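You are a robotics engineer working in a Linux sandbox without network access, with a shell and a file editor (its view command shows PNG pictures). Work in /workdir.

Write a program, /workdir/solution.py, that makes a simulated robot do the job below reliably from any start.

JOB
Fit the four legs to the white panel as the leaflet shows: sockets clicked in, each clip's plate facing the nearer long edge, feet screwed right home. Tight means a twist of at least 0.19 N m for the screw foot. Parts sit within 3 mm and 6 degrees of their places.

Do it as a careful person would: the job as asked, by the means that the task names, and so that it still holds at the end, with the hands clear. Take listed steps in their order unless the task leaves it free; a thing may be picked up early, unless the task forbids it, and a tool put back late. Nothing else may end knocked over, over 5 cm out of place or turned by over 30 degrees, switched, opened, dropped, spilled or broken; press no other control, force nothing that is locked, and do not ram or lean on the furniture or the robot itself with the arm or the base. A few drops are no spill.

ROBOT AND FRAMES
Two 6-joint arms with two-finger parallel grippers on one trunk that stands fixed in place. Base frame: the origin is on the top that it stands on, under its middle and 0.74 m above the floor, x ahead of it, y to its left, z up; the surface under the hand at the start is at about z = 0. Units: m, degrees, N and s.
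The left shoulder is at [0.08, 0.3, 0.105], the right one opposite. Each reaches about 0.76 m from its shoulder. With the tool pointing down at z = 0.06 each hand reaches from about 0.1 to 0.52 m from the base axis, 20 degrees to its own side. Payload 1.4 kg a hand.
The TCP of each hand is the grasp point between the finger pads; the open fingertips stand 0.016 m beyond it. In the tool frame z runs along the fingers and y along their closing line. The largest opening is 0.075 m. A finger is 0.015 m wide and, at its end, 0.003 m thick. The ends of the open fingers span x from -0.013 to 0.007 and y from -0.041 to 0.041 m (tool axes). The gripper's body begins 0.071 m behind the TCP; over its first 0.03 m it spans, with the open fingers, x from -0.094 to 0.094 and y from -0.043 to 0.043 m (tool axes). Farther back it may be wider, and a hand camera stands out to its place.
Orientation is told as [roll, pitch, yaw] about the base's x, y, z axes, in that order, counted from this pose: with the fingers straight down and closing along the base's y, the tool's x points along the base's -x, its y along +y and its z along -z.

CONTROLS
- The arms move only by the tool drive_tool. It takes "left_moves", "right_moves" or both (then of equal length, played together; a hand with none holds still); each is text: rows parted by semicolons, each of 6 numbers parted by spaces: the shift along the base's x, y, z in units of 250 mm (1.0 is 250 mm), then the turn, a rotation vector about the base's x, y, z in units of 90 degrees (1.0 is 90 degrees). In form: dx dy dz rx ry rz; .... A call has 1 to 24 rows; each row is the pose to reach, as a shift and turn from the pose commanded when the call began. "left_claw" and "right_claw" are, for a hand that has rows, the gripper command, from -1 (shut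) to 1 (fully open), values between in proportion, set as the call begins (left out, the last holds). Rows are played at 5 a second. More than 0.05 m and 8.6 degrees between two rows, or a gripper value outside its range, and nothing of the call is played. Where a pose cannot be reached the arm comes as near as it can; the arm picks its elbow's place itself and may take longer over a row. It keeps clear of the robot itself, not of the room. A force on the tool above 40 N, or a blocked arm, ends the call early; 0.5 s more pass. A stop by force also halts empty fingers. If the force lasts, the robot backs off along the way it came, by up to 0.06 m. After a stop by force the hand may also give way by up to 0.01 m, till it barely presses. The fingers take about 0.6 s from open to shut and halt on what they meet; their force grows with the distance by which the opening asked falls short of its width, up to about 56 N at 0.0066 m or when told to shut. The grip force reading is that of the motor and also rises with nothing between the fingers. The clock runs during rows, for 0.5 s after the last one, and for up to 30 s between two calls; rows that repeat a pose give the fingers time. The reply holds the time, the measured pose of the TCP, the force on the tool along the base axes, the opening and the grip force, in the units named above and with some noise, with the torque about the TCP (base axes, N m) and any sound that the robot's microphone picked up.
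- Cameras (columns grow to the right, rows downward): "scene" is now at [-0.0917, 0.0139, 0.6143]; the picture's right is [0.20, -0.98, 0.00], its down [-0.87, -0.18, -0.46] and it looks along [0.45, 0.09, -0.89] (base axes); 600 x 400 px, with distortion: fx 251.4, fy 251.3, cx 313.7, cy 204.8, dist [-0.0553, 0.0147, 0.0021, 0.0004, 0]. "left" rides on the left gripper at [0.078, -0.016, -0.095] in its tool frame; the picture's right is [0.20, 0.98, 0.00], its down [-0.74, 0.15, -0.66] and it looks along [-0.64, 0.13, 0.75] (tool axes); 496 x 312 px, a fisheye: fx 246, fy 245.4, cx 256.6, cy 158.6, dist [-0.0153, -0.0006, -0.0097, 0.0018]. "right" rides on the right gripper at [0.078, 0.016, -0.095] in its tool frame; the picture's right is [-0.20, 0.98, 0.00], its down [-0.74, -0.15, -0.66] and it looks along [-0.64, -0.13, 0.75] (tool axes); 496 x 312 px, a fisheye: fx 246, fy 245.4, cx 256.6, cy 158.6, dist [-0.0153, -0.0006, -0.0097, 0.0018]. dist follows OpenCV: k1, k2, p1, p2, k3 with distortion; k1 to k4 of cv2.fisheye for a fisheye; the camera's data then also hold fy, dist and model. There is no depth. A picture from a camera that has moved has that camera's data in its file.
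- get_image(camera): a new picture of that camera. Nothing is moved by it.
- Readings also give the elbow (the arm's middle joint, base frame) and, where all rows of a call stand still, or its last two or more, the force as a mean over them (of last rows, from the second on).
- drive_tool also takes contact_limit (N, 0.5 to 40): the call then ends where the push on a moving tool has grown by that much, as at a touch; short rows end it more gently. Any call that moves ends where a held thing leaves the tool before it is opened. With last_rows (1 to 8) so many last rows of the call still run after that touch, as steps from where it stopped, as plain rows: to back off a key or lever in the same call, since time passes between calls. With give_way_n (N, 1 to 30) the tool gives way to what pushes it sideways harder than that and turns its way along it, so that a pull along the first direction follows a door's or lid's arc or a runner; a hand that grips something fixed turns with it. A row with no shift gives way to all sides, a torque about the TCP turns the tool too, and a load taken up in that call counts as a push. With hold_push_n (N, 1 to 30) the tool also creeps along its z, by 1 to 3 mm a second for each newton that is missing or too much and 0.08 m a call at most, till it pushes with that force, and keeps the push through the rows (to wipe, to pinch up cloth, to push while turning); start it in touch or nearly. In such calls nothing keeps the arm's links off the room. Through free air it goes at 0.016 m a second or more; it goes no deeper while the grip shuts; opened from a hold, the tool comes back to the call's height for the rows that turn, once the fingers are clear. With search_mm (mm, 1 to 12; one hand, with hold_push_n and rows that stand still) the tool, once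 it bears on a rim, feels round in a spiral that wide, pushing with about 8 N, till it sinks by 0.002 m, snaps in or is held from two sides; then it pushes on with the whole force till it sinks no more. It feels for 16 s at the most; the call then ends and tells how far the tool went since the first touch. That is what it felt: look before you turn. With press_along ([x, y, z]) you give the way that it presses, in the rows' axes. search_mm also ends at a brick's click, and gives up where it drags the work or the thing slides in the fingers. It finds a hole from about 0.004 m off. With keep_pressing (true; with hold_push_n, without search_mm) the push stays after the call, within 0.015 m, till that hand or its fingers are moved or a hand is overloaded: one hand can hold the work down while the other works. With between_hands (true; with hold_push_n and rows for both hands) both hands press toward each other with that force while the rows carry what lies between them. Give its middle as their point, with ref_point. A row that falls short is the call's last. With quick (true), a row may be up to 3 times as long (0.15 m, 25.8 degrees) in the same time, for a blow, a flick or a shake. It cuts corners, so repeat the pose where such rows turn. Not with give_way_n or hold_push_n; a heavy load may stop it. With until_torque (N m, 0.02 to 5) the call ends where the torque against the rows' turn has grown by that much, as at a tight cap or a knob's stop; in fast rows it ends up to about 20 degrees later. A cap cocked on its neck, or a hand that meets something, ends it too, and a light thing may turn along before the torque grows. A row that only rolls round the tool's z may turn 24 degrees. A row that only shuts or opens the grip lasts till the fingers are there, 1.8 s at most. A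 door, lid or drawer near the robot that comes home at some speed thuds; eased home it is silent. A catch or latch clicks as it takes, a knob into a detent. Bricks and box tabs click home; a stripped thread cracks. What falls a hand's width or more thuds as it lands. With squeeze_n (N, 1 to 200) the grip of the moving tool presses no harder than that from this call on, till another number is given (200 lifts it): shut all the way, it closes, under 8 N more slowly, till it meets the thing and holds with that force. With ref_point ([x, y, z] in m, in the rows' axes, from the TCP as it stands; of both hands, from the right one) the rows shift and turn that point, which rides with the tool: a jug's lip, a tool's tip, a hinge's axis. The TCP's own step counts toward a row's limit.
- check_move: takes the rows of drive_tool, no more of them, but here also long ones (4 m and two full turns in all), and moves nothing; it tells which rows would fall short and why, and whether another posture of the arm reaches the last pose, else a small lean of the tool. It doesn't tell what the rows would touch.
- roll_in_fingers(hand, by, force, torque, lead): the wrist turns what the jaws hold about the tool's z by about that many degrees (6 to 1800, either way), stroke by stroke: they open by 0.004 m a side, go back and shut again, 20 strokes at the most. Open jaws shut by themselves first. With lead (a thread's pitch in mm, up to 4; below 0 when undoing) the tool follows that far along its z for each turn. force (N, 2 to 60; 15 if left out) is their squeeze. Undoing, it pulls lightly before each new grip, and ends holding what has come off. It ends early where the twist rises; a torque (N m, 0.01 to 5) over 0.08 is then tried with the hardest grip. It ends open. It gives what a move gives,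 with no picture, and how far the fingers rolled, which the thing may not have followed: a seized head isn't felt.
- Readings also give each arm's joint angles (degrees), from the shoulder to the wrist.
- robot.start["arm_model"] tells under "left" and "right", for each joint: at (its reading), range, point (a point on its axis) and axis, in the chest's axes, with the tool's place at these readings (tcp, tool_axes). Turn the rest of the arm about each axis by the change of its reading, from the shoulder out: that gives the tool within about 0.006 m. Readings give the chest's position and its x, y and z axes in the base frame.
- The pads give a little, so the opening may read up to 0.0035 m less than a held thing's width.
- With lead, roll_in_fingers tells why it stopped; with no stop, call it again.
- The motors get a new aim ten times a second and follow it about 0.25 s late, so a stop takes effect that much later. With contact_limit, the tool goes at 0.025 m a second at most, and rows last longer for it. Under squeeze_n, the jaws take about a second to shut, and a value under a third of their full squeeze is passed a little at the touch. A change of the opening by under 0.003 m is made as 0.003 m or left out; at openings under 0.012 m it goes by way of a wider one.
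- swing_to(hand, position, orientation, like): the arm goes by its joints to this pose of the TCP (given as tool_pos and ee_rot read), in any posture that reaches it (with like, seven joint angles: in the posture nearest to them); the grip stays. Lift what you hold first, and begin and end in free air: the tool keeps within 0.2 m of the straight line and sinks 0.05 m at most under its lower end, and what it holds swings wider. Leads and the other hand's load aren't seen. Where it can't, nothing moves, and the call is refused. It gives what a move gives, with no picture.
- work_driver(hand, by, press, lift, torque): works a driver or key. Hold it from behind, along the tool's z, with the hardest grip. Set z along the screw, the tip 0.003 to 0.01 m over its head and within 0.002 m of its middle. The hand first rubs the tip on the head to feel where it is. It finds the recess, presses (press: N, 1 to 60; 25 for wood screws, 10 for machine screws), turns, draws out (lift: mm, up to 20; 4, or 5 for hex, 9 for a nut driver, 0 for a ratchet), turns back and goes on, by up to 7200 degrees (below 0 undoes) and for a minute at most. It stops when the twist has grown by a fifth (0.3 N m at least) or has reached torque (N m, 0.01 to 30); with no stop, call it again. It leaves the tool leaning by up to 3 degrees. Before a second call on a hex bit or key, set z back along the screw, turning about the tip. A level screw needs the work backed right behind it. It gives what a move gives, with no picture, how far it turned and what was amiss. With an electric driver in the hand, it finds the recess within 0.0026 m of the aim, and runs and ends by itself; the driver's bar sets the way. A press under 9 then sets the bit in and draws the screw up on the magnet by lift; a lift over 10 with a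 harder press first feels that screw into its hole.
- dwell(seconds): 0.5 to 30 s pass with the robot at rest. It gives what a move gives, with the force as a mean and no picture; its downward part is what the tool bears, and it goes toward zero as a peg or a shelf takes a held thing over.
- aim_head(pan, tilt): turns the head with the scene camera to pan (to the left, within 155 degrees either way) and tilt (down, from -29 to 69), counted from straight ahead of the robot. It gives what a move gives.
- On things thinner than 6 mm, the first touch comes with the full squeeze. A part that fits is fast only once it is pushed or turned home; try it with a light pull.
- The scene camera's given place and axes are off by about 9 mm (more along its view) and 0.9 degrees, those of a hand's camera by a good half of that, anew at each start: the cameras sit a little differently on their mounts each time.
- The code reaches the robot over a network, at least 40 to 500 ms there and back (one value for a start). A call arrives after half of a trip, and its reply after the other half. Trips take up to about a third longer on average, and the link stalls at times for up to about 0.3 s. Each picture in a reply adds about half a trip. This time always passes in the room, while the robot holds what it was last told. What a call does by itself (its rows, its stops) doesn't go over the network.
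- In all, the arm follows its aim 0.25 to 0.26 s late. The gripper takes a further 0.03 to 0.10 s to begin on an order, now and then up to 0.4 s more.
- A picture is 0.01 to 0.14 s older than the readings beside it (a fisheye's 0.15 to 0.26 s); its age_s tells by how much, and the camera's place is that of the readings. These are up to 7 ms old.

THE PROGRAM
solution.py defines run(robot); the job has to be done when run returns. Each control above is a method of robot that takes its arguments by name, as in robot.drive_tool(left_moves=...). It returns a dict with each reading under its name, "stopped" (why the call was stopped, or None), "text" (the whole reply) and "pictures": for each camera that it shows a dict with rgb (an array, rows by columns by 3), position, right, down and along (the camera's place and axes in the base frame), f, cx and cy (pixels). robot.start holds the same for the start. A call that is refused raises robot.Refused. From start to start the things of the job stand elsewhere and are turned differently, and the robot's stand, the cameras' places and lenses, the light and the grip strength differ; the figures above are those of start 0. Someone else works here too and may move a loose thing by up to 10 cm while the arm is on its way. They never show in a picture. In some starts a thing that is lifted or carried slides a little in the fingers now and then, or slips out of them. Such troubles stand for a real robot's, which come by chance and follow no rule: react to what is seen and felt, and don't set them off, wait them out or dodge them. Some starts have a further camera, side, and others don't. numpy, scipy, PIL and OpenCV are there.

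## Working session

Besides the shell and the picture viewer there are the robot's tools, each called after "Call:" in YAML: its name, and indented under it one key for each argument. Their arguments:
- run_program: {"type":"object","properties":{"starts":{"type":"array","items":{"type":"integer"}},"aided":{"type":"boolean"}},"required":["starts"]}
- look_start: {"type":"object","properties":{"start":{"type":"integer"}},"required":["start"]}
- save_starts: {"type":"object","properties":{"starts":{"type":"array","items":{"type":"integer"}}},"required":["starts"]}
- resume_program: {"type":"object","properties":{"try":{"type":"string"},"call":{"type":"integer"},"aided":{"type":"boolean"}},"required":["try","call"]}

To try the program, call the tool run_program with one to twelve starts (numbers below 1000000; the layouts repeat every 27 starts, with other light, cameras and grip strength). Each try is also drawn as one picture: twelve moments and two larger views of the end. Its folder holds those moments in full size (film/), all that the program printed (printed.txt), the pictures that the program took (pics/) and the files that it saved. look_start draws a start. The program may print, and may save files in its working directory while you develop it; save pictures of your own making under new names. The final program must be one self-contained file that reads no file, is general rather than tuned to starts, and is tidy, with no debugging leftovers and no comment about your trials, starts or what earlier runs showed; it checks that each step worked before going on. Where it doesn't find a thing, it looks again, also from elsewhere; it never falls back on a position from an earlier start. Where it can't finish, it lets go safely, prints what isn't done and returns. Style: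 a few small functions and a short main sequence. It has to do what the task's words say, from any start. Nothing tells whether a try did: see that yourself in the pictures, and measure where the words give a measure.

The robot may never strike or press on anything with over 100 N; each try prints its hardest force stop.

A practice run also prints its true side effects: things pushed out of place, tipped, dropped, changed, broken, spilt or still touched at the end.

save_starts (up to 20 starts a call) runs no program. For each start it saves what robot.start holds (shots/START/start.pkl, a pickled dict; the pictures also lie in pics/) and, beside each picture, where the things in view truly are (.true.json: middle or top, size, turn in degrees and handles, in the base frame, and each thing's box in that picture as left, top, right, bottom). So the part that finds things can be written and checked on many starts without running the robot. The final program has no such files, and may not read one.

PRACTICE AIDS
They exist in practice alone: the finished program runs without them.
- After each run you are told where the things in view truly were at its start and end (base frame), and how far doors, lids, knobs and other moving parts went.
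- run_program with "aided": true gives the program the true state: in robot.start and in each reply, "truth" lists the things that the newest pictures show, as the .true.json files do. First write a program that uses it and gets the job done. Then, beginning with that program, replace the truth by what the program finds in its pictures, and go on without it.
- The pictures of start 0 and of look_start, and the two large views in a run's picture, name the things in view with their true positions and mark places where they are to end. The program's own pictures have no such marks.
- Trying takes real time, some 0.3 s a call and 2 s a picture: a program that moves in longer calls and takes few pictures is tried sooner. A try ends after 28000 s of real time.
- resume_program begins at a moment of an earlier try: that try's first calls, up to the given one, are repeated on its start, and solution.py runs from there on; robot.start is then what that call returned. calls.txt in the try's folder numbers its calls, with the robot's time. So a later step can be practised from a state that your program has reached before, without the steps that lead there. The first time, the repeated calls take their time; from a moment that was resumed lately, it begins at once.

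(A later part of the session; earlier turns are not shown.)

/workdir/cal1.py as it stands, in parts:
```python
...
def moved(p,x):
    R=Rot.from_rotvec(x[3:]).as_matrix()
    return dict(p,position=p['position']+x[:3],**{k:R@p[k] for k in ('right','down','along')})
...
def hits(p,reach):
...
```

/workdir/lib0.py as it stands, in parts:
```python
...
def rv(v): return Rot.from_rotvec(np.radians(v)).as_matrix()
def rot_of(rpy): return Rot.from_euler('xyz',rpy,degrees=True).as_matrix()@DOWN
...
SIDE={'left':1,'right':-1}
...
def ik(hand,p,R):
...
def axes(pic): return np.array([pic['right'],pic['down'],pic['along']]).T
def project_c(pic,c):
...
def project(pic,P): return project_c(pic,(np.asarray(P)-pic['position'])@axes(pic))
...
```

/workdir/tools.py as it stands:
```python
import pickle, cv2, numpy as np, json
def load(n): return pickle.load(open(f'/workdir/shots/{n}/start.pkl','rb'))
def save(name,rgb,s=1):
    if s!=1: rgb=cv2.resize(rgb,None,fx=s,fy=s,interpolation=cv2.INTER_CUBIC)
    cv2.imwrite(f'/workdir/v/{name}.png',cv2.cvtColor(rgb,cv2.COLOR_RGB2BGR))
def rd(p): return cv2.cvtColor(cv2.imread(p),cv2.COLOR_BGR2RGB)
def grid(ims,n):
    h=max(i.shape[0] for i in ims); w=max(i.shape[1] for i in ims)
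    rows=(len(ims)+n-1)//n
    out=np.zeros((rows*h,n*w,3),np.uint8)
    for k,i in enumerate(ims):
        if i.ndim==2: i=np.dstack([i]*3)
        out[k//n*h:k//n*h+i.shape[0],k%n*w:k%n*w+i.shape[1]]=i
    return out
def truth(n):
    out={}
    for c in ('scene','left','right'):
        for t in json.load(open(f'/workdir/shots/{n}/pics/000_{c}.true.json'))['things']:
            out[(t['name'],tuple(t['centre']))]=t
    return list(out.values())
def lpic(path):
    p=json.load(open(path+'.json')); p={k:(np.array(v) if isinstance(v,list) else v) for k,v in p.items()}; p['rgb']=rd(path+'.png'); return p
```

```bash
cd /workdir; cat > cal2.py <<'E'
from lib0 import *
from tools import *
from scipy.optimize import least_squares
from cal1 import moved
PTS=np.array([[0,0,0],[0.02,0,0],[0.02,0,0.264],[-0.04,0,0.509],[-0.04,0,0.583],[-0.04,0,0.583]])
AX=np.array([[0,0,1.],[0,1,0],[0,1,0],[0,1,0],[1,0,0],[0,0,1]])
def fk(hand,q,full=False):
    R=np.eye(3); t=np.array([0.06,0.3*SIDE[hand],0.105]); J=[];Fr=[]
    for p,a,x in zip(PTS,AX,q):
        J.append((t+R@p,R@a)); Q=rv(a*x); t=t+R@(p-Q@p); R=R@Q; Fr.append((t,R))
    p=t+R@[0.004,0,0.7493]
    return (p,R,J,Fr) if full else (p,R)
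def jq(hand,r):
    q=np.array(r[hand+'_joint angles'])[[0,1,3,4,5,6]]; s=SIDE[hand]
    return np.array([-s*q[0],q[1],q[2],q[3],-s*(q[4]-90),-s*q[5]])
COM=np.array([[0,0,0],[0.02,0,0.13],[-0.03,0,0.39],[-0.04,0,0.56],[-0.04,0,0.6],[-0.02,0,0.66]]); M=np.array([0,1.4,1.0,0.45,0.4,0.7])
def grav(hand,q):
    p,R,J,Fr=fk(hand,q,True); c=[t+R@x for (t,R),x in zip(Fr,COM)]
    return np.array([sum(np.cross(c[k]-J[i][0],[0,0,-9.81*M[k]])@J[i][1] for k in range(i,6)) for i in range(6)])
if __name__=='__main__':
  for n in (0,8,26):
    D=pickle.load(open(f'cal_{n}.pkl','rb'))
    log,pics=pickle.load(open(f'runs/005_start{n}/log.pkl','rb'))
    for h in SIDE:
        d=[x for x in D if x[1]==h]
        Q=np.array([jq(h,x[2]) for x in d])
        Qp=np.array([jq(h,pics[x[0]-1]['reading']) for x in d]); sg=np.sign(Q-Qp)
        e=np.array([fk(h,q)[0]-x[2][h+'_tool_pos'] for q,x in zip(Q,d)])
        loc=np.array([(x[3]['position']-x[2][h+'_tool_pos'])@rot_of(x[2][h+'_ee_rot']) for x in d])
        Rl=Rot.from_matrix([rot_of(x[2][h+'_ee_rot']).T@axes(x[3]) for x in d]); Rm=Rl.mean()
        print(n,h,len(d),'fk',e.mean(0)*1e3,e.std(0)*1e3,'cam',loc.mean(0)*1e3,loc.std(0)*1e3,(Rl*Rm.inv()).as_rotvec(degrees=True).std(0))
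        G=np.array([grav(h,q) for q in Q])
        T=[moved(x[3],x[4]) for x in d]; S=np.array([x[5] for x in d])+[3e-4]*3+[0]*3 if 0 else np.array([x[5] for x in d])+np.array([3e-4]*3+[1e-3]*3)
        for name,use in (('off',[1]*12+[0]*12+[0]*3),('off+g',[1]*12+[1]*6+[0]*6+[0]*3),('off+g+b',[1]*24+[0]*3),('all+panel',[1]*27)):
            use=np.array(use)
            def res(x,raw=False):
                x=x*use; out=[]
                for q,g,s,t in zip(Q,G,sg,T):
                    p,R=fk(h,q+x[:6]+x[12:18]*g+x[18:24]*s)
                    cp=p+R@(loc.mean(0)+x[6:9]/1e3); cR=R@rv(x[9:12])@Rm.as_matrix()
                    out.append(np.r_[cp-t['position']-x[24:]/1e3,Rot.from_matrix(cR@axes(t).T).as_rotvec()])
                out=np.array(out)
                return out if raw else np.r_[(out/S).ravel(),x/np.r_[[3]*6,[5]*3,[.5]*3,[1]*6,[1]*6,[3]*3]]
            r=least_squares(res,np.zeros(27),loss='soft_l1'); x=r.x*use; o=res(x,True)
            print('  %-9s'%name,np.round(np.sqrt((o**2).mean(0))*[1e3,1e3,1e3,57,57,57],2),'q',np.round(x[:6],1),'cam',np.round(x[6:12],1),'g',np.round(x[13:18],2),'b',np.round(x[18:24],2),np.round(x[24:],1))
E
python3 cal2.py
```

```text
0 left 17 fk [ 0.0051 -0.0157 -0.107 ] [0.1824 0.1919 0.1966] cam [ 77.3695 -16.0297 -95.1289] [0.2245 0.1795 0.2355] [0.0401 0.0266 0.031 ]
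  off       [1.46 0.9  1.47 0.26 0.15 0.17] q [-0.7  0.7 -1.2 -1.8 -2.6  3.2] cam [ -0.8 -10.9  -6.8  -0.   -0.1   0.2] g [-0.  0.  0. -0.  0.] b [ 0.  0. -0.  0.  0.  0.] [ 0.  0. -0.]
  off+g     [1.45 0.93 1.26 0.26 0.15 0.17] q [-0.7  0.7 -3.6 -1.6 -2.6  3.3] cam [ -0.8 -10.8  -6.5  -0.   -0.1   0.2] g [-0.01  0.44 -0.37 -0.68 -0.03] b [-0.  0. -0.  0.  0.  0.] [ 0. -0.  0.]
  off+g+b   [1.3  0.93 1.2  0.26 0.15 0.15] q [-0.6  0.9 -3.6 -1.5 -2.6  3.3] cam [ -0.3 -11.1  -6.2   0.   -0.1   0.2] g [-0.03  0.4  -0.43 -0.59  0.37] b [-0.16  0.1   0.09 -0.02 -0.03 -0.07] [ 0.  0. -0.]
  all+panel [0.84 0.52 0.71 0.19 0.14 0.15] q [ 0.1  0.6 -2.1 -1.6 -2.4  4. ] cam [ 1.7 -7.8 -9.9  0.2 -0.1  0.2] g [-0.03  0.22 -0.36 -0.34  0.73] b [-0.18  0.06  0.01 -0.05 -0.04 -0.09] [-2.   7.4  1.6]
0 right 16 fk [ 0.0642 -0.0351 -0.002 ] [0.1568 0.2009 0.3463] cam [ 78.1838  14.6896 -94.685 ] [0.4788 0.288  0.3282] [0.0354 0.0332 0.0344]
  off       [2.36 2.25 1.56 0.15 0.19 0.16] q [-1.3  1.2 -0.  -0.8 -0.2  0.2] cam [-7.1 -4.5 -3.9 -0.3 -0.2  0.1] g [-0.  0.  0. -0. -0.] b [ 0. -0.  0. -0.  0. -0.] [ 0. -0.  0.]
  off+g     [2.33 2.26 1.52 0.15 0.18 0.15] q [-1.3  1.3 -1.4 -0.6 -0.2  0.2] cam [-7.  -4.5 -3.2 -0.3 -0.3  0.1] g [-0.02  0.22  0.05  0.79 -0.03] b [ 0. -0.  0. -0.  0. -0.] [0. 0. 0.]
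  off+g+b   [1.97 2.14 1.47 0.13 0.2  0.11] q [-1.2  1.5 -2.8 -0.7 -0.2  0.2] cam [-6.9 -4.8 -2.8 -0.3 -0.3  0.1] g [-0.05  0.44  0.28  0.92 -0.16] b [-0.1  -0.06 -0.1   0.11 -0.   -0.06] [-0.  0. -0.]
  all+panel [1.3  0.56 0.72 0.08 0.09 0.11] q [-0.3 -0.2  0.2 -0.3 -0.2  1.1] cam [-5.2  0.7 -2.8  0.1 -0.3  0. ] g [-0.    0.07  0.56  0.49 -0.22] b [-0.13 -0.02 -0.06  0.08 -0.03 -0.07] [-14.7   1.    1.9]
8 left 36 fk [ 0.0288 -0.0463 -0.0031] [0.1576 0.1961 0.2214] cam [ 77.8947 -15.9591 -95.3153] [0.2351 0.2019 0.1421] [0.0332 0.0342 0.0259]
  off       [2.34 2.65 2.36 0.19 0.22 0.18] q [ 0.9  1.4 -1.6 -0.1  0.9  3.4] cam [-4.2 -2.2  5.7 -0.1 -0.5  0.1] g [-0.  0.  0. -0. -0.] b [-0.  0.  0.  0.  0. -0.] [ 0.  0. -0.]
  off+g     [2.27 2.62 2.18 0.22 0.21 0.18] q [ 0.9  1.4 -5.  -0.   0.9  3.4] cam [-4.1 -2.2  5.7 -0.1 -0.5  0.1] g [-0.01  0.62 -0.29 -0.44 -0.56] b [-0.  0.  0.  0. -0. -0.] [0. 0. 0.]
  off+g+b   [2.25 2.52 2.01 0.22 0.24 0.17] q [ 0.9  1.4 -4.9 -0.2  0.9  3.4] cam [-3.9 -2.3  5.1 -0.1 -0.5  0.1] g [ 0.02  0.62 -0.29 -0.45 -0.8 ] b [-0.16 -0.06  0.06  0.02 -0.08 -0.07] [ 0.  0. -0.]
  all+panel [1.41 1.2  0.98 0.18 0.19 0.17] q [ 0.4 -0.6  2.4 -1.6  0.8  2.9] cam [ 0.3 -2.7 -3.  -0.3 -0.5  0.1] g [ 0.09 -0.18  0.4  -0.09 -0.54] b [-0.13 -0.08  0.03 -0.01 -0.05 -0.05] [-13.2   2.1  -1.8]
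8 right 17 fk [-0.0241 -0.0809 -0.0786] [0.2265 0.1812 0.2597] cam [ 77.1199  16.4743 -94.2464] [0.198  0.3841 0.1968] [0.0323 0.026  0.0255]
  off       [1.43 1.87 1.13 0.12 0.22 0.22] q [-0.8  0.4  0.5 -1.9  0.2  4.3] cam [-2.  -5.8 -4.3 -0.4 -0.1  0.1] g [ 0. -0.  0.  0.  0.] b [ 0. -0. -0. -0.  0.  0.] [-0.  0.  0.]
  off+g     [1.44 1.86 1.13 0.11 0.2  0.21] q [-0.8  0.3 -1.1 -1.7  0.2  4.3] cam [-2.  -5.7 -3.4 -0.4 -0.2  0.1] g [ 0.01  0.25  0.06  0.86 -0.07] b [ 0. -0. -0. -0.  0.  0.] [ 0.  0. -0.]
  off+g+b   [1.12 1.72 1.13 0.11 0.19 0.21] q [-0.8  0.4 -1.7 -1.7  0.2  4.4] cam [-1.7 -6.  -2.8 -0.4 -0.2  0.2] g [-0.01  0.34  0.17  0.74 -0.23] b [-0.11 -0.05 -0.1   0.01 -0.02 -0.06] [-0.  0. -0.]
  all+panel [0.84 1.03 0.87 0.08 0.1  0.21] q [-0.1 -0.4 -0.5 -1.2  0.2  5. ] cam [-0.1 -2.8 -4.1 -0.1 -0.2  0.1] g [ 0.01  0.14  0.35  0.49 -0.2 ] b [-0.14 -0.02 -0.07  0.01 -0.06 -0.08] [-9.3  0.5  2.8]
26 left 38 fk [-0.0264 -0.0538 -0.0446] [0.1683 0.1809 0.2461] cam [ 77.9164 -16.3536 -95.338 ] [0.2209 0.2113 0.2588] [0.0553 0.048  0.0345]
  off       [2.92 3.34 3.05 0.2  0.24 0.17] q [ 1.2  2.2 -2.4  1.3  0.5  1.6] cam [-7.7  0.4  9.8  0.  -0.6  0. ] g [ 0. -0. -0.  0. -0.] b [0. 0. 0. 0. 0. 0.] [-0.  0.  0.]
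  off+g     [2.9  3.3  2.79 0.23 0.23 0.17] q [ 1.2  2.2 -7.   1.5  0.5  1.6] cam [-7.5  0.3 10.1  0.  -0.6  0. ] g [-0.01  0.83 -0.44 -0.31  0.22] b [ 0.  0.  0.  0. -0.  0.] [-0. -0.  0.]
  off+g+b   [2.81 3.2  2.62 0.23 0.24 0.16] q [ 1.2  2.1 -5.9  1.2  0.4  1.6] cam [-7.2  0.2  8.9  0.1 -0.6  0. ] g [ 0.02  0.66 -0.44 -0.17  0.19] b [-0.28 -0.06  0.07  0.   -0.06 -0.21] [ 0. -0.  0.]
  all+panel [1.8  1.18 1.01 0.17 0.21 0.14] q [ 0.5 -0.3  0.9  0.6  0.3  1. ] cam [-1.4 -1.3  0.1 -0.2 -0.6  0.1] g [ 0.08 -0.09  0.15 -0.1   0.58] b [-0.2  -0.1   0.01 -0.04 -0.05 -0.13] [-17.5   1.6   1. ]
26 right 11 fk [ 0.0131 -0.0753  0.0941] [0.342  0.1576 0.306 ] cam [ 78.3191  17.1158 -95.0137] [0.3208 0.2786 0.2247] [0.0356 0.0382 0.0272]
  off       [3.66 3.13 4.85 0.3  0.28 0.13] q [-1.9  3.7 -2.8  4.5  1.1 -6.1] cam [-6.6 -9.1 -1.2 -1.4  0.5  0. ] g [ 0. -0.  0.  0.  0.] b [-0. -0.  0.  0. -0. -0.] [0. 0. 0.]
  off+g     [3.03 3.06 3.74 0.35 0.2  0.13] q [ -2.    4.7 -11.1   5.3   1.3  -6.1] cam [-7.2 -8.9  0.4 -1.6  0.3  0. ] g [-0.15  1.47 -1.02  0.4   0.37] b [-0.  0.  0. -0. -0. -0.] [ 0. -0.  0.]
  off+g+b   [2.77 3.16 3.71 0.37 0.21 0.09] q [ -2.    4.7 -10.2   5.5   1.4  -6.2] cam [-7.1 -8.3  1.3 -1.7  0.3  0. ] g [-0.15  1.26 -0.98  0.28  0.23] b [-0.12  0.05  0.09 -0.01 -0.11 -0.06] [0. 0. 0.]
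  all+panel [0.69 0.2  0.99 0.06 0.08 0.09] q [ 0.2  0.   0.8  4.4  1.2 -4.1] cam [-0.9  2.6 -2.5 -0.5  0.5 -0.1] g [-0.02  0.05  0.38  0.4   0.1 ] b [-0.14  0.05  0.04  0.08 -0.06 -0.1 ] [-35.3  -3.1   2.1]
```

```bash
cd /workdir; cat > cal3.py <<'E'
from cal2 import *
from cal1 import C
for n in (0,8,26):
    D=pickle.load(open(f'cal_{n}.pkl','rb'))
    log,pics=pickle.load(open(f'runs/005_start{n}/log.pkl','rb'))
    Hn=[x[1] for x in D]; Q=np.array([jq(x[1],x[2]) for x in D]); Qp=np.array([jq(x[1],pics[x[0]-1]['reading']) for x in D]); sg=np.sign(Q-Qp)
    G=np.array([grav(h,q) for h,q in zip(Hn,Q)]); T=[moved(x[3],x[4]) for x in D]; S=np.array([x[5] for x in D])+np.array([3e-4]*3+[1e-3]*3)
    loc={h:np.mean([(x[3]['position']-x[2][h+'_tool_pos'])@rot_of(x[2][h+'_ee_rot']) for x in D if x[1]==h],0) for h in SIDE}
    Rm={h:Rot.from_matrix([rot_of(x[2][h+'_ee_rot']).T@axes(x[3]) for x in D if x[1]==h]).mean().as_matrix() for h in SIDE}
    for name,use in (('off',[1]*12+[0]*12),('off+b',[1]*12+[0]*6+[1]*6),('off+g+b',[1]*24)):
        use=np.array(use*2+[1]*5)
        def res(X,raw=False):
            X=X*use; out=[]; Rz=rv([0,0,X[51]])
            for h,q,g,s,t in zip(Hn,Q,G,sg,T):
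                x=X[:24] if h=='left' else X[24:48]
                p,R=fk(h,q+x[:6]+x[12:18]*g+x[18:24]*s)
                cp=p+R@(loc[h]+x[6:9]/1e3); cR=R@rv(x[9:12])@Rm[h]
                out.append(np.r_[cp-(C+Rz@(t['position']-C)*(1+X[52]/100)+X[48:51]/1e3),Rot.from_matrix(cR@(Rz@axes(t)).T).as_rotvec()])
            out=np.array(out)
            return out if raw else np.r_[(out/S).ravel(),X/np.r_[([3]*6+[5]*3+[.5]*3+[1]*6+[1]*6)*2,[100]*5]]
        r=least_squares(res,np.zeros(53),loss='soft_l1',max_nfev=15); X=r.x*use; o=res(X,True)
        print(n,name,'panel',np.round(X[48:],2))
        for h,x in (('left',X[:24]),('right',X[24:48])):
            print('   ',h[0],np.round(np.sqrt((o[np.array(Hn)==h]**2).mean(0))*[1e3,1e3,1e3,57,57,57],2),'q',np.round(x[:6],1),'cam',np.round(x[6:12],1),'g',np.round(x[13:18],2),'b',np.round(x[18:24],2))
E
python3 cal3.py
```

```text
0 off panel [-5.03  0.54  0.79 -1.11  0.53]
    l [0.9  0.69 0.83 0.18 0.17 0.17] q [-1.2  0.5 -1.  -1.6 -2.5  3.5] cam [  2.6  -7.3 -10.    0.1  -0.2   0.5] g [ 0. -0. -0. -0. -0.] b [-0. -0.  0.  0. -0.  0.]
    r [1.62 0.76 0.91 0.15 0.11 0.16] q [-1.2  0.2  0.5 -0.4 -0.2  1.3] cam [-6.6  1.5 -3.7  0.1 -0.2 -0. ] g [-0. -0.  0.  0. -0.] b [ 0. -0.  0.  0.  0. -0.]
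0 off+b panel [-2.14 -1.5  -1.48 -1.35  0.62]
    l [1.19 0.69 1.27 0.17 0.17 0.16] q [-1.2  0.9 -2.1 -1.  -2.4  1.2] cam [ 3.3 -2.1 -4.2  0.2 -0.2  3. ] g [ 0.  0. -0. -0. -0.] b [-0.14  0.09  0.1  -0.04 -0.03 -0.05]
    r [1.37 0.74 1.01 0.13 0.11 0.12] q [-1.5  0.3 -0.   0.  -0.2  1.4] cam [-3.9  0.3 -0.7  0.1 -0.2 -0.2] g [ 0.  0. -0.  0.  0.] b [-0.15  0.01 -0.02  0.   -0.04 -0.09]
0 off+g+b panel [-1.16 -0.72 -0.78 -1.25  0.32]
    l [1.56 1.11 1.72 0.16 0.18 0.17] q [-1.   0.9 -1.3 -0.6 -2.4  1.2] cam [ 1.6 -1.4 -1.7  0.2 -0.2  3.1] g [-0.01 -0.21  0.23 -0.06  0.16] b [-0.01  0.1   0.1  -0.06 -0.02  0.07]
    r [1.63 0.93 1.18 0.09 0.1  0.12] q [-1.2  1.3 -0.4 -0.2 -0.1  1.2] cam [-2.1  0.  -0.   0.1 -0.2  0.2] g [-0.05 -0.13  1.1   0.19 -0.08] b [-0.15 -0.02 -0.06  0.1  -0.05 -0.08]
8 off panel [-11.55   4.36   1.7    0.44   0.28]
    l [1.48 1.36 1.22 0.19 0.2  0.18] q [ 0.9 -0.2  0.4 -0.6  0.8  3.2] cam [ 0.3 -3.1 -3.3 -0.3 -0.5 -0.1] g [-0. -0. -0.  0.  0.] b [-0.  0.  0. -0.  0. -0.]
    r [1.2  1.2  0.92 0.1  0.15 0.22] q [ 0.3 -0.2  0.6 -1.5  0.3  5.3] cam [-0.8 -3.5 -5.3 -0.1 -0.2 -0.2] g [-0.  0. -0. -0. -0.] b [-0. -0.  0. -0. -0.  0.]
8 off+b panel [-11.39   3.13   1.09   0.29   0.44]
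    l [1.44 1.3  1.19 0.19 0.2  0.17] q [ 0.7 -0.1  0.4 -0.7  0.8  2.8] cam [ 0.8 -2.3 -3.4 -0.3 -0.5  0.3] g [ 0. -0.  0. -0. -0.] b [-0.13 -0.03  0.01 -0.04 -0.05 -0.05]
    r [0.82 0.94 0.92 0.08 0.13 0.21] q [ 0.2 -0.3  0.5 -1.3  0.2  4.8] cam [ 0.6 -2.3 -4.4 -0.1 -0.2  0.3] g [-0.  0.  0. -0. -0.] b [-0.15  0.03 -0.05 -0.05 -0.07 -0.09]
8 off+g+b panel [-11.59   3.29  -0.78   0.33   0.47]
    l [1.4  1.25 0.98 0.18 0.19 0.17] q [ 0.7 -0.4  1.7 -1.2  0.8  2.8] cam [ 0.9 -2.4 -3.6 -0.3 -0.5  0.3] g [ 0.09 -0.14  0.34 -0.11 -0.49] b [-0.12 -0.08  0.04 -0.01 -0.05 -0.04]
    r [0.86 0.96 0.88 0.08 0.11 0.21] q [ 0.3 -0.4  0.2 -1.6  0.2  4.6] cam [ 0.9 -1.9 -3.5 -0.  -0.2  0.5] g [ 0.02  0.09  0.32  0.55 -0.16] b [-0.14  0.01 -0.04  0.   -0.06 -0.08]
26 off panel [-3.71  0.03 -1.63 -0.33  2.5 ]
    l [2.29 2.57 2.32 0.21 0.24 0.17] q [ 0.9  1.9 -1.5  0.6  0.4  1.6] cam [-2.1  0.9  0.4  0.1 -0.6  0.1] g [ 0. -0.  0.  0.  0.] b [-0.  0.  0. -0. -0. -0.]
    r [16.4   1.58  2.29  0.34  0.36  0.16] q [-1.6  0.5  0.1  4.2  1.  -4. ] cam [-0.5 -1.2 -0.9 -1.2  1.1 -1.4] g [ 0. -0. -0. -0. -0.] b [-0. -0. -0. -0. -0.  0.]
26 off+b panel [-1.9   0.18 -0.7  -0.26  0.9 ]
    l [4.58 2.66 1.84 0.31 0.28 0.48] q [ 1.   2.  -1.  -0.2  0.5  1.4] cam [-1.2  0.5  0.3  0.2 -0.5  0.6] g [-0. -0.  0. -0.  0.] b [-0.8  -0.07  0.06 -0.   -0.05 -0.52]
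    r [23.66  1.29  4.47  0.26  0.48  0.23] q [-0.8  0.5  1.1  2.9  0.9 -3. ] cam [ 0.  -0.6 -0.4 -0.8  1.6 -1.7] g [-0.  0. -0. -0. -0.] b [-0.13 -0.04  0.16  0.1   0.06 -0.09]
26 off+g+b panel [-5.26 -0.52 -1.54 -0.65  2.44]
    l [1.99 2.42 1.99 0.23 0.28 0.16] q [ 0.7  1.7 -0.6  0.6  0.4  1.9] cam [-1.6  1.1  0.6  0.1 -0.6 -0.1] g [ 0.04 -0.16  0.15 -0.15  0.04] b [-0.22 -0.05  0.14  0.03 -0.08 -0.15]
    r [2.32 2.48 3.58 0.5  0.57 0.12] q [-2.9  1.4 -0.   4.2  0.9 -5.6] cam [-0.7 -2.2 -0.8 -1.3  0.9 -0.9] g [ 0.18 -0.47  1.5   0.05 -0.07] b [-0.07  0.32  0.75  0.27 -0.01 -0.05]
```

```bash
cd /workdir; cat > an1.py <<'E'
from cal2 import *
import matplotlib
E
python3 -c "import matplotlib" ; cat > an1.py <<'E'
from cal2 import *
for n in (0,8,26):
    log,pics=pickle.load(open(f'runs/005_start{n}/log.pkl','rb'))
    for h in SIDE:
        s=log[0][2]; p=np.array(s[h+'_tool_pos']); R=rot_of(s[h+'_ee_rot']); Qc=[];Qr=[];Dr=[];F=[]
        for name,a,r in log[1:]:
            if h+'_moves' not in a: continue
            rows=np.array([[float(v) for v in x.split()] for x in a[h+'_moves'].split(';')])
            p0,R0=p,R
            p=p+rows[-1,:3]*0.25; R=rv(rows[-1,3:]*90)@R
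            if len(rows)<4: continue
            qc=ik(h,p,R); qb=ik(h,p0+rows[-1,:3]*0.25*0.85,rv(rows[-1,3:]*90*0.85)@R0)
            Qc.append(qc); Qr.append(ik(h,np.array(r[h+'_tool_pos']),rot_of(r[h+'_ee_rot']))); Dr.append(qc-qb); F.append(r[h+'_wrist_force'])
        Qc,Qr,Dr=map(np.array,(Qc,Qr,Dr)); E=Qr-Qc; G=np.array([grav(h,q) for q in Qc])
        print(n,h,len(E),'force',np.mean(F,0),np.std(F,0))
        for j in range(6):
            ok=abs(Dr[:,j])>0.6
            A=np.c_[np.ones(len(E)),np.sign(Dr[:,j]),G[:,j]-G[:,j].mean() if j else np.zeros(len(E))][ok]; c=np.linalg.lstsq(A,E[ok,j],rcond=None)[0]
            print('   j',j,np.round(c,2),'sd %.2f -> %.2f'%(E[ok,j].std(),(E[ok,j]-A@c).std()),end=';')
        print()
E
python3 an1.py
```

```text
0 left 46 force [-0.2304  0.1565 -0.3326] [0.8166 0.8279 0.7824]
   j 0 [-0.11 -0.21  0.  ] sd 0.36 -> 0.29;   j 1 [-0.04 -0.29 -0.02] sd 0.35 -> 0.22;   j 2 [ 0.13 -0.48 -0.05] sd 0.50 -> 0.27;   j 3 [-0.14 -0.31 -0.36] sd 0.34 -> 0.26;   j 4 [-0.11 -0.38  0.03] sd 0.42 -> 0.19;   j 5 [-0.16 -0.32 -0.72] sd 0.42 -> 0.28;
0 right 26 force [-0.2538 -0.2577 -0.0846] [0.9653 0.9132 0.9347]
   j 0 [-0.02 -0.09  0.  ] sd 0.28 -> 0.26;   j 1 [-0.14 -0.5  -0.01] sd 0.56 -> 0.22;   j 2 [ 0.18 -0.46  0.17] sd 0.56 -> 0.31;   j 3 [-0.07 -0.18 -0.11] sd 0.26 -> 0.21;   j 4 [ 0.04 -0.33  0.9 ] sd 0.42 -> 0.19;   j 5 [ 0.07 -0.2  -3.2 ] sd 0.24 -> 0.14;
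8 left 46 force [-0.1804  0.1174 -0.3652] [0.7531 0.7927 0.7472]
   j 0 [ 0.03 -0.16  0.  ] sd 0.33 -> 0.29;   j 1 [-0.16 -0.19 -0.08] sd 0.40 -> 0.32;   j 2 [ 0.15 -0.61  0.37] sd 0.64 -> 0.39;   j 3 [-0.08 -0.29  0.01] sd 0.46 -> 0.38;   j 4 [-0.03 -0.23  0.45] sd 0.32 -> 0.18;   j 5 [ 0.09 -0.31  1.82] sd 0.43 -> 0.29;
8 right 26 force [-0.2    -0.2846 -0.5115] [1.1167 0.9105 0.7577]
   j 0 [-0.12 -0.17  0.  ] sd 0.36 -> 0.31;   j 1 [-0.07 -0.6  -0.01] sd 0.71 -> 0.37;   j 2 [ 0.24 -0.71 -0.36] sd 0.88 -> 0.54;   j 3 [-0.04 -0.37 -0.28] sd 0.49 -> 0.37;   j 4 [-0.03 -0.34 -0.34] sd 0.36 -> 0.17;   j 5 [-0.1  -0.28  0.2 ] sd 0.38 -> 0.25;
26 left 46 force [-0.2804  0.0652 -0.4304] [0.7406 0.9503 0.9077]
   j 0 [-0.02 -0.12  0.  ] sd 0.35 -> 0.34;   j 1 [-0.03 -0.32 -0.05] sd 0.40 -> 0.24;   j 2 [ 0.12 -0.48  0.16] sd 0.52 -> 0.32;   j 3 [-0.1  -0.28  0.01] sd 0.35 -> 0.25;   j 4 [-0.06 -0.27  0.1 ] sd 0.36 -> 0.23;   j 5 [-0.01 -0.28 -1.64] sd 0.40 -> 0.29;
26 right 26 force [-0.2077 -0.05   -0.2692] [1.0046 0.898  0.9016]
   j 0 [-0.09 -0.26  0.  ] sd 0.34 -> 0.21;   j 1 [-0.04 -0.44  0.02] sd 0.52 -> 0.31;   j 2 [-0.01 -0.26 -0.29] sd 0.49 -> 0.42;   j 3 [-0.   -0.23  0.29] sd 0.35 -> 0.24;   j 4 [-0.02 -0.26  0.37] sd 0.35 -> 0.20;   j 5 [-0.02 -0.27  3.28] sd 0.35 -> 0.19;Traceback (most recent call last):
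  File "<string>", line 1, in <module>
    import matplotlib
ModuleNotFoundError: No module named 'matplotlib'
```

```bash
cd /workdir; cat > cal4.py <<'E'
# bundle adjustment with full information per picture
from cal2 import *
import cal1
from cal1 import C,H,hits
def gn(res,x,it=8,eps=1e-3):
    for _ in range(it):
        r=res(x); J=np.array([(res(x+eps*e)-r)/eps for e in np.eye(len(x))]).T
        w=1/np.sqrt(1+(r/2)**2); x=x-np.linalg.lstsq(J*w[:,None],r*w,rcond=None)[0]
    return x,np.sqrt(np.diag(np.linalg.inv((J*w[:,None]).T@(J*w[:,None]))))
for n in (0,8,26):
    D=pickle.load(open(f'cal_{n}.pkl','rb'))
    log,pics=pickle.load(open(f'runs/005_start{n}/log.pkl','rb'))
    obs=[]
    for k,h,rd_,meta,x,sd in D:
        p=moved(pics[k],x); o,q,nn=hits(p,2); e=((project(p,cal1.P)-q)*nn).sum(1); o&=abs(e)<1.2
        Q=ik(h,np.array(rd_[h+'_tool_pos']),rot_of(rd_[h+'_ee_rot'])); Qp=jq(h,pics[k-1]['reading'])
        obs.append((h,Q,np.sign(Q-Qp),grav(h,Q),meta,o,q[o],nn[o],fk(h,Q)))
    for name,use,gl in (('off',[1]*12+[0]*12,[1,1,0,1,1,1,1,1,1,0,1]),('off+b',[1]*12+[0]*6+[1]*6,[1,1,0,1,1,1,1,1,1,0,1]),('off+g+b',[1]*24,[1,1,0,1,1,1,1,1,1,0,1]),('off+g+b+f+z',[1]*24,[1]*11)):
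        use=np.array(use*2+gl)>0; pri=np.r_[([3]*6+[5]*3+[.5]*3+[.3]*6+[.3]*6)*2,[100]*11]
        def res(y,raw=False):
            X=np.zeros(len(use)); X[use]=y; out=[]; Rz=rv([0,0,X[51]])
            P=cal1.P-C; N=cal1.N; K=cal1.K
            P=P-N*(K==0)[:,None]*X[52]/1e3+(K==1)[:,None]*N*X[53]/1e3+(K==2)[:,None]*N*X[54]/1e3+(K==0)[:,None]*np.sign(P)*[X[55],X[56],0]/1e3
            P=P@Rz.T+C+X[48:51]/1e3
            for h,q,s,g,pic,o,uv,nn,(p0,R0) in obs:
                x=X[:24] if h=='left' else X[24:48]
                p,R=fk(h,q+x[:6]+x[12:18]*g+x[18:24]*s)
                cp=p+R@(R0.T@(pic['position']-p0)+x[6:9]/1e3); cR=R@rv(x[9:12])@R0.T@axes(pic)
                out.append(((project_c(dict(pic,f=pic['f']*(1+X[57]/100),fy=pic['fy']*(1+X[57]/100)),(P[o]-cp)@cR)-uv)*nn).sum(1)-X[58])
            return out if raw else np.r_[np.concatenate(out)/0.5,y/pri[use]]
        y,sd=gn(res,np.zeros(use.sum()),5); X=np.zeros(len(use)); X[use]=y; o=res(y,True)
        print(n,name,'panel',np.round(X[48:],2))
        for h,x in (('left',X[:24]),('right',X[24:48])):
            print('   ',h[0],'rms %.2f'%np.sqrt(np.mean(np.concatenate([a for a,b in zip(o,obs) if b[0]==h])**2)),'q',np.round(x[:6],1),'cam',np.round(x[6:12],1),'g',np.round(x[13:18],2),'b',np.round(x[18:24],2))
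E
time python3 cal4.py
```

```text
0 off panel [-7.3   2.    0.   -1.12  1.33  0.69  1.52  0.49  1.02  0.   -0.15]
    l rms 0.43 q [-1.4  0.2 -0.7 -1.7 -2.7  3.8] cam [  5.7  -6.3 -12.    0.3  -0.3   0.1] g [0. 0. 0. 0. 0.] b [0. 0. 0. 0. 0. 0.]
    r rms 0.61 q [-1.   0.7  0.1 -0.4 -0.7  1.4] cam [-3.4  1.1 -5.3  0.5 -0.2 -0. ] g [0. 0. 0. 0. 0.] b [0. 0. 0. 0. 0. 0.]
0 off+b panel [-7.13  1.34  0.   -1.17  1.33  0.76  1.52  0.52  1.09  0.   -0.15]
    l rms 0.35 q [-1.4  0.4 -1.1 -1.4 -2.5  3.8] cam [  6.5  -7.1 -10.9   0.1  -0.3   0.1] g [0. 0. 0. 0. 0.] b [-0.17  0.   -0.02 -0.06 -0.06 -0.04]
    r rms 0.39 q [-1.1  0.6  0.2 -0.3 -0.7  1.2] cam [-3.5  1.1 -4.9  0.5 -0.3  0.2] g [0. 0. 0. 0. 0.] b [-0.15 -0.    0.    0.01 -0.08 -0.08]
0 off+g+b panel [-6.18  1.98  0.   -0.98  1.3   0.84  1.59  0.56  1.1   0.   -0.13]
    l rms 0.33 q [-1.1  0.6 -2.2 -1.1 -2.5  3.7] cam [  6.5  -7.1 -10.1   0.1  -0.3   0.2] g [-0.03  0.14 -0.21  0.35  3.29] b [-0.18  0.01 -0.03 -0.07 -0.07 -0.04]
    r rms 0.32 q [-0.9  1.  -1.4  0.3 -0.5  1. ] cam [-2.3  0.7 -1.5  0.4 -0.3  0.4] g [-0.04  0.1   0.45  0.74 -0.37] b [-0.14  0.   -0.01  0.05 -0.07 -0.07]
0 off+g+b+f+z panel [-6.08  2.04 -3.84 -0.97  1.3   0.88  1.55  0.58  1.07 -0.12 -0.13]
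    l rms 0.33 q [-1.1  0.5 -1.  -1.7 -2.5  3.7] cam [ 6.7 -7.2 -7.8  0.1 -0.3  0.2] g [-0.02  0.04  0.06  0.77  1.34] b [-0.17  0.01 -0.03 -0.07 -0.06 -0.04]
    r rms 0.32 q [-0.9  1.  -0.  -0.4 -0.5  1. ] cam [-2.   0.6  0.1  0.4 -0.4  0.3] g [-0.04 -0.04  0.7   1.03 -0.47] b [-0.14  0.   -0.01  0.05 -0.08 -0.07]
8 off panel [-13.5    2.63   0.     0.42   1.12  -0.06   0.89   0.     0.55   0.    -0.13]
    l rms 0.53 q [ 0.6 -0.2  0.6 -0.7  1.   3. ] cam [ 1.7 -2.6 -3.8 -0.2 -0.5 -0.1] g [0. 0. 0. 0. 0.] b [0. 0. 0. 0. 0. 0.]
    r rms 0.70 q [ 0.4  0.7 -0.4 -0.6  0.   5.3] cam [ 4.8 -3.8 -5.6  0.1 -0.8 -0. ] g [0. 0. 0. 0. 0.] b [0. 0. 0. 0. 0. 0.]
8 off+b panel [-13.86   1.34   0.     0.24   1.05   0.     0.8   -0.03   0.5    0.    -0.1 ]
    l rms 0.46 q [ 0.4 -0.1  0.5 -0.7  1.   2.8] cam [ 2.  -2.7 -3.5 -0.2 -0.5  0. ] g [0. 0. 0. 0. 0.] b [-0.13 -0.01 -0.01 -0.02 -0.04 -0.04]
    r rms 0.47 q [ 0.4  0.3  0.5 -1.2 -0.   5.1] cam [ 3.6 -3.1 -7.   0.2 -0.7  0.2] g [0. 0. 0. 0. 0.] b [-0.11  0.01 -0.05  0.07 -0.02  0.02]
8 off+g+b panel [-15.72   2.53   0.     0.3    1.07  -0.91  -0.2   -0.48  -0.12   0.    -0.15]
    l rms 0.44 q [ 0.4 -0.8  1.6 -0.8  1.   2.8] cam [ 1.5 -2.8 -2.7 -0.2 -0.5  0. ] g [ 0.08 -0.11  0.3   0.24 -0.41] b [-0.12 -0.03 -0.01 -0.02 -0.04 -0.04]
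    r rms 0.33 q [ 0.6 -0.7  3.9 -2.  -0.1  5.2] cam [ 1.8 -2.2 -2.4  0.3 -0.5  0.2] g [ 0.05 -0.55  1.45  1.03 -0.09] b [-0.13  0.03 -0.04  0.07 -0.05 -0.04]
8 off+g+b+f+z panel [-15.79   2.51   2.35   0.3    1.07  -0.95  -0.22  -0.49  -0.13   0.09  -0.15]
    l rms 0.44 q [ 0.4 -0.7  0.9 -0.5  1.   2.8] cam [ 1.3 -2.8 -3.8 -0.2 -0.5  0. ] g [ 0.08 -0.05  0.15  0.09 -0.27] b [-0.12 -0.02 -0.01 -0.02 -0.04 -0.05]
    r rms 0.33 q [ 0.6 -0.7  3.1 -1.7 -0.1  5.2] cam [ 1.6 -2.2 -3.6  0.3 -0.5  0.2] g [ 0.05 -0.47  1.3   0.83 -0.08] b [-0.13  0.03 -0.04  0.07 -0.05 -0.04]
26 off panel [-22.32  -6.7    0.    -1.24   1.39   0.24   1.26   0.4    0.97   0.    -0.23]
    l rms 0.52 q [-1.2  0.1  0.1  0.9  0.5  1. ] cam [ 1.1 -2.  -1.1 -0.2 -0.6 -0.3] g [0. 0. 0. 0. 0.] b [0. 0. 0. 0. 0. 0.]
    r rms 0.56 q [-1.7  0.4  1.   4.2  0.6 -4.6] cam [-0.2  3.  -3.6 -0.4  0.5 -0.1] g [0. 0. 0. 0. 0.] b [0. 0. 0. 0. 0. 0.]
26 off+b panel [-22.93  -8.98   0.    -1.66   1.26   0.5    1.37   0.45   0.98   0.    -0.17]
    l rms 0.45 q [-1.6  0.3 -0.2  1.   0.5  0.8] cam [ 1.5 -2.  -0.8 -0.2 -0.7 -0.2] g [0. 0. 0. 0. 0.] b [-0.14 -0.03 -0.01 -0.01 -0.05 -0.03]
    r rms 0.39 q [-1.8  0.2  1.4  4.1  0.7 -4.3] cam [ 0.6  3.6 -5.  -0.3  0.5 -0.2] g [0. 0. 0. 0. 0.] b [-0.13  0.01  0.01  0.07 -0.04 -0.08]
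26 off+g+b panel [-23.82  -9.25   0.    -1.81   1.24  -0.02   0.81   0.17   0.61   0.    -0.18]
    l rms 0.43 q [-1.7  0.1 -0.5  1.2  0.5  0.8] cam [ 1.3 -1.9  1.3 -0.2 -0.7 -0.1] g [ 0.03  0.03  0.21  0.45 -0.44] b [-0.13 -0.03 -0.01 -0.01 -0.06 -0.04]
    r rms 0.36 q [-1.8 -0.3  1.9  4.2  0.6 -4.1] cam [ 0.8  4.1 -1.7 -0.2  0.5 -0.3] g [ 0.04 -0.13  0.53  0.9  -0.02] b [-0.14  0.01  0.02  0.04 -0.05 -0.1 ]
26 off+g+b+f+z panel [-23.92  -9.31   1.44  -1.83   1.26  -0.07   0.76   0.15   0.59  -0.14  -0.19]
    l rms 0.43 q [-1.7  0.1 -0.8  1.4  0.5  0.8] cam [ 0.8 -1.9  1.  -0.3 -0.6 -0.1] g [ 0.03  0.06  0.12  0.31 -0.32] b [-0.13 -0.02 -0.01 -0.01 -0.06 -0.05]
    r rms 0.36 q [-1.7 -0.3  1.4  4.4  0.6 -4. ] cam [ 0.3  4.2 -1.9 -0.2  0.6 -0.3] g [ 0.04 -0.09  0.45  0.74 -0.  ] b [-0.15  0.01  0.01  0.04 -0.05 -0.1 ]
real	0m19.773s
user	0m25.616s
sys	0m0.288s
```

```bash
cd /workdir; python3 -c "
from cal2 import *
ims=[]
log,pics=pickle.load(open(f'runs/005_start8/log.pkl','rb'))
for k in (20,6,12,3,9,45):
    p=pics[k]; r=p['reading']; h=p['hand']; w=r[h+'_grip_width']; print(k,h,w)
    im=np.uint8(255*(p['rgb']/255.)**0.6); im=cv2.resize(im,None,fx=3,fy=3,interpolation=cv2.INTER_CUBIC)
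    t=np.array(r[h+'_tool_pos']);R=rot_of(r[h+'_ee_rot']); off=np.array([1.5,-2.7,-3.3] if h=='left' else [2,-2.5,-3])/1e3
    for s in (1,-1):
      for x,z in ((0,0),(0,0.016),(-0.003,0.016),(0,-0.03),(0,-0.06),(0.007,0),(-0.013,0)):
        u=project(p,t+R@(np.array([x,s*w/2,z])-off)); cv2.circle(im,tuple(np.int32(u*3+1)),3,(255,0,0),-1)
    ims.append(im[270:,300:1300])
save('a',grid(ims,2))
"
```

```text
20 left 0.0745
6 left 0.049
12 left 0.0374
3 left 0.019
9 left 0.0
45 right 0.0751
```

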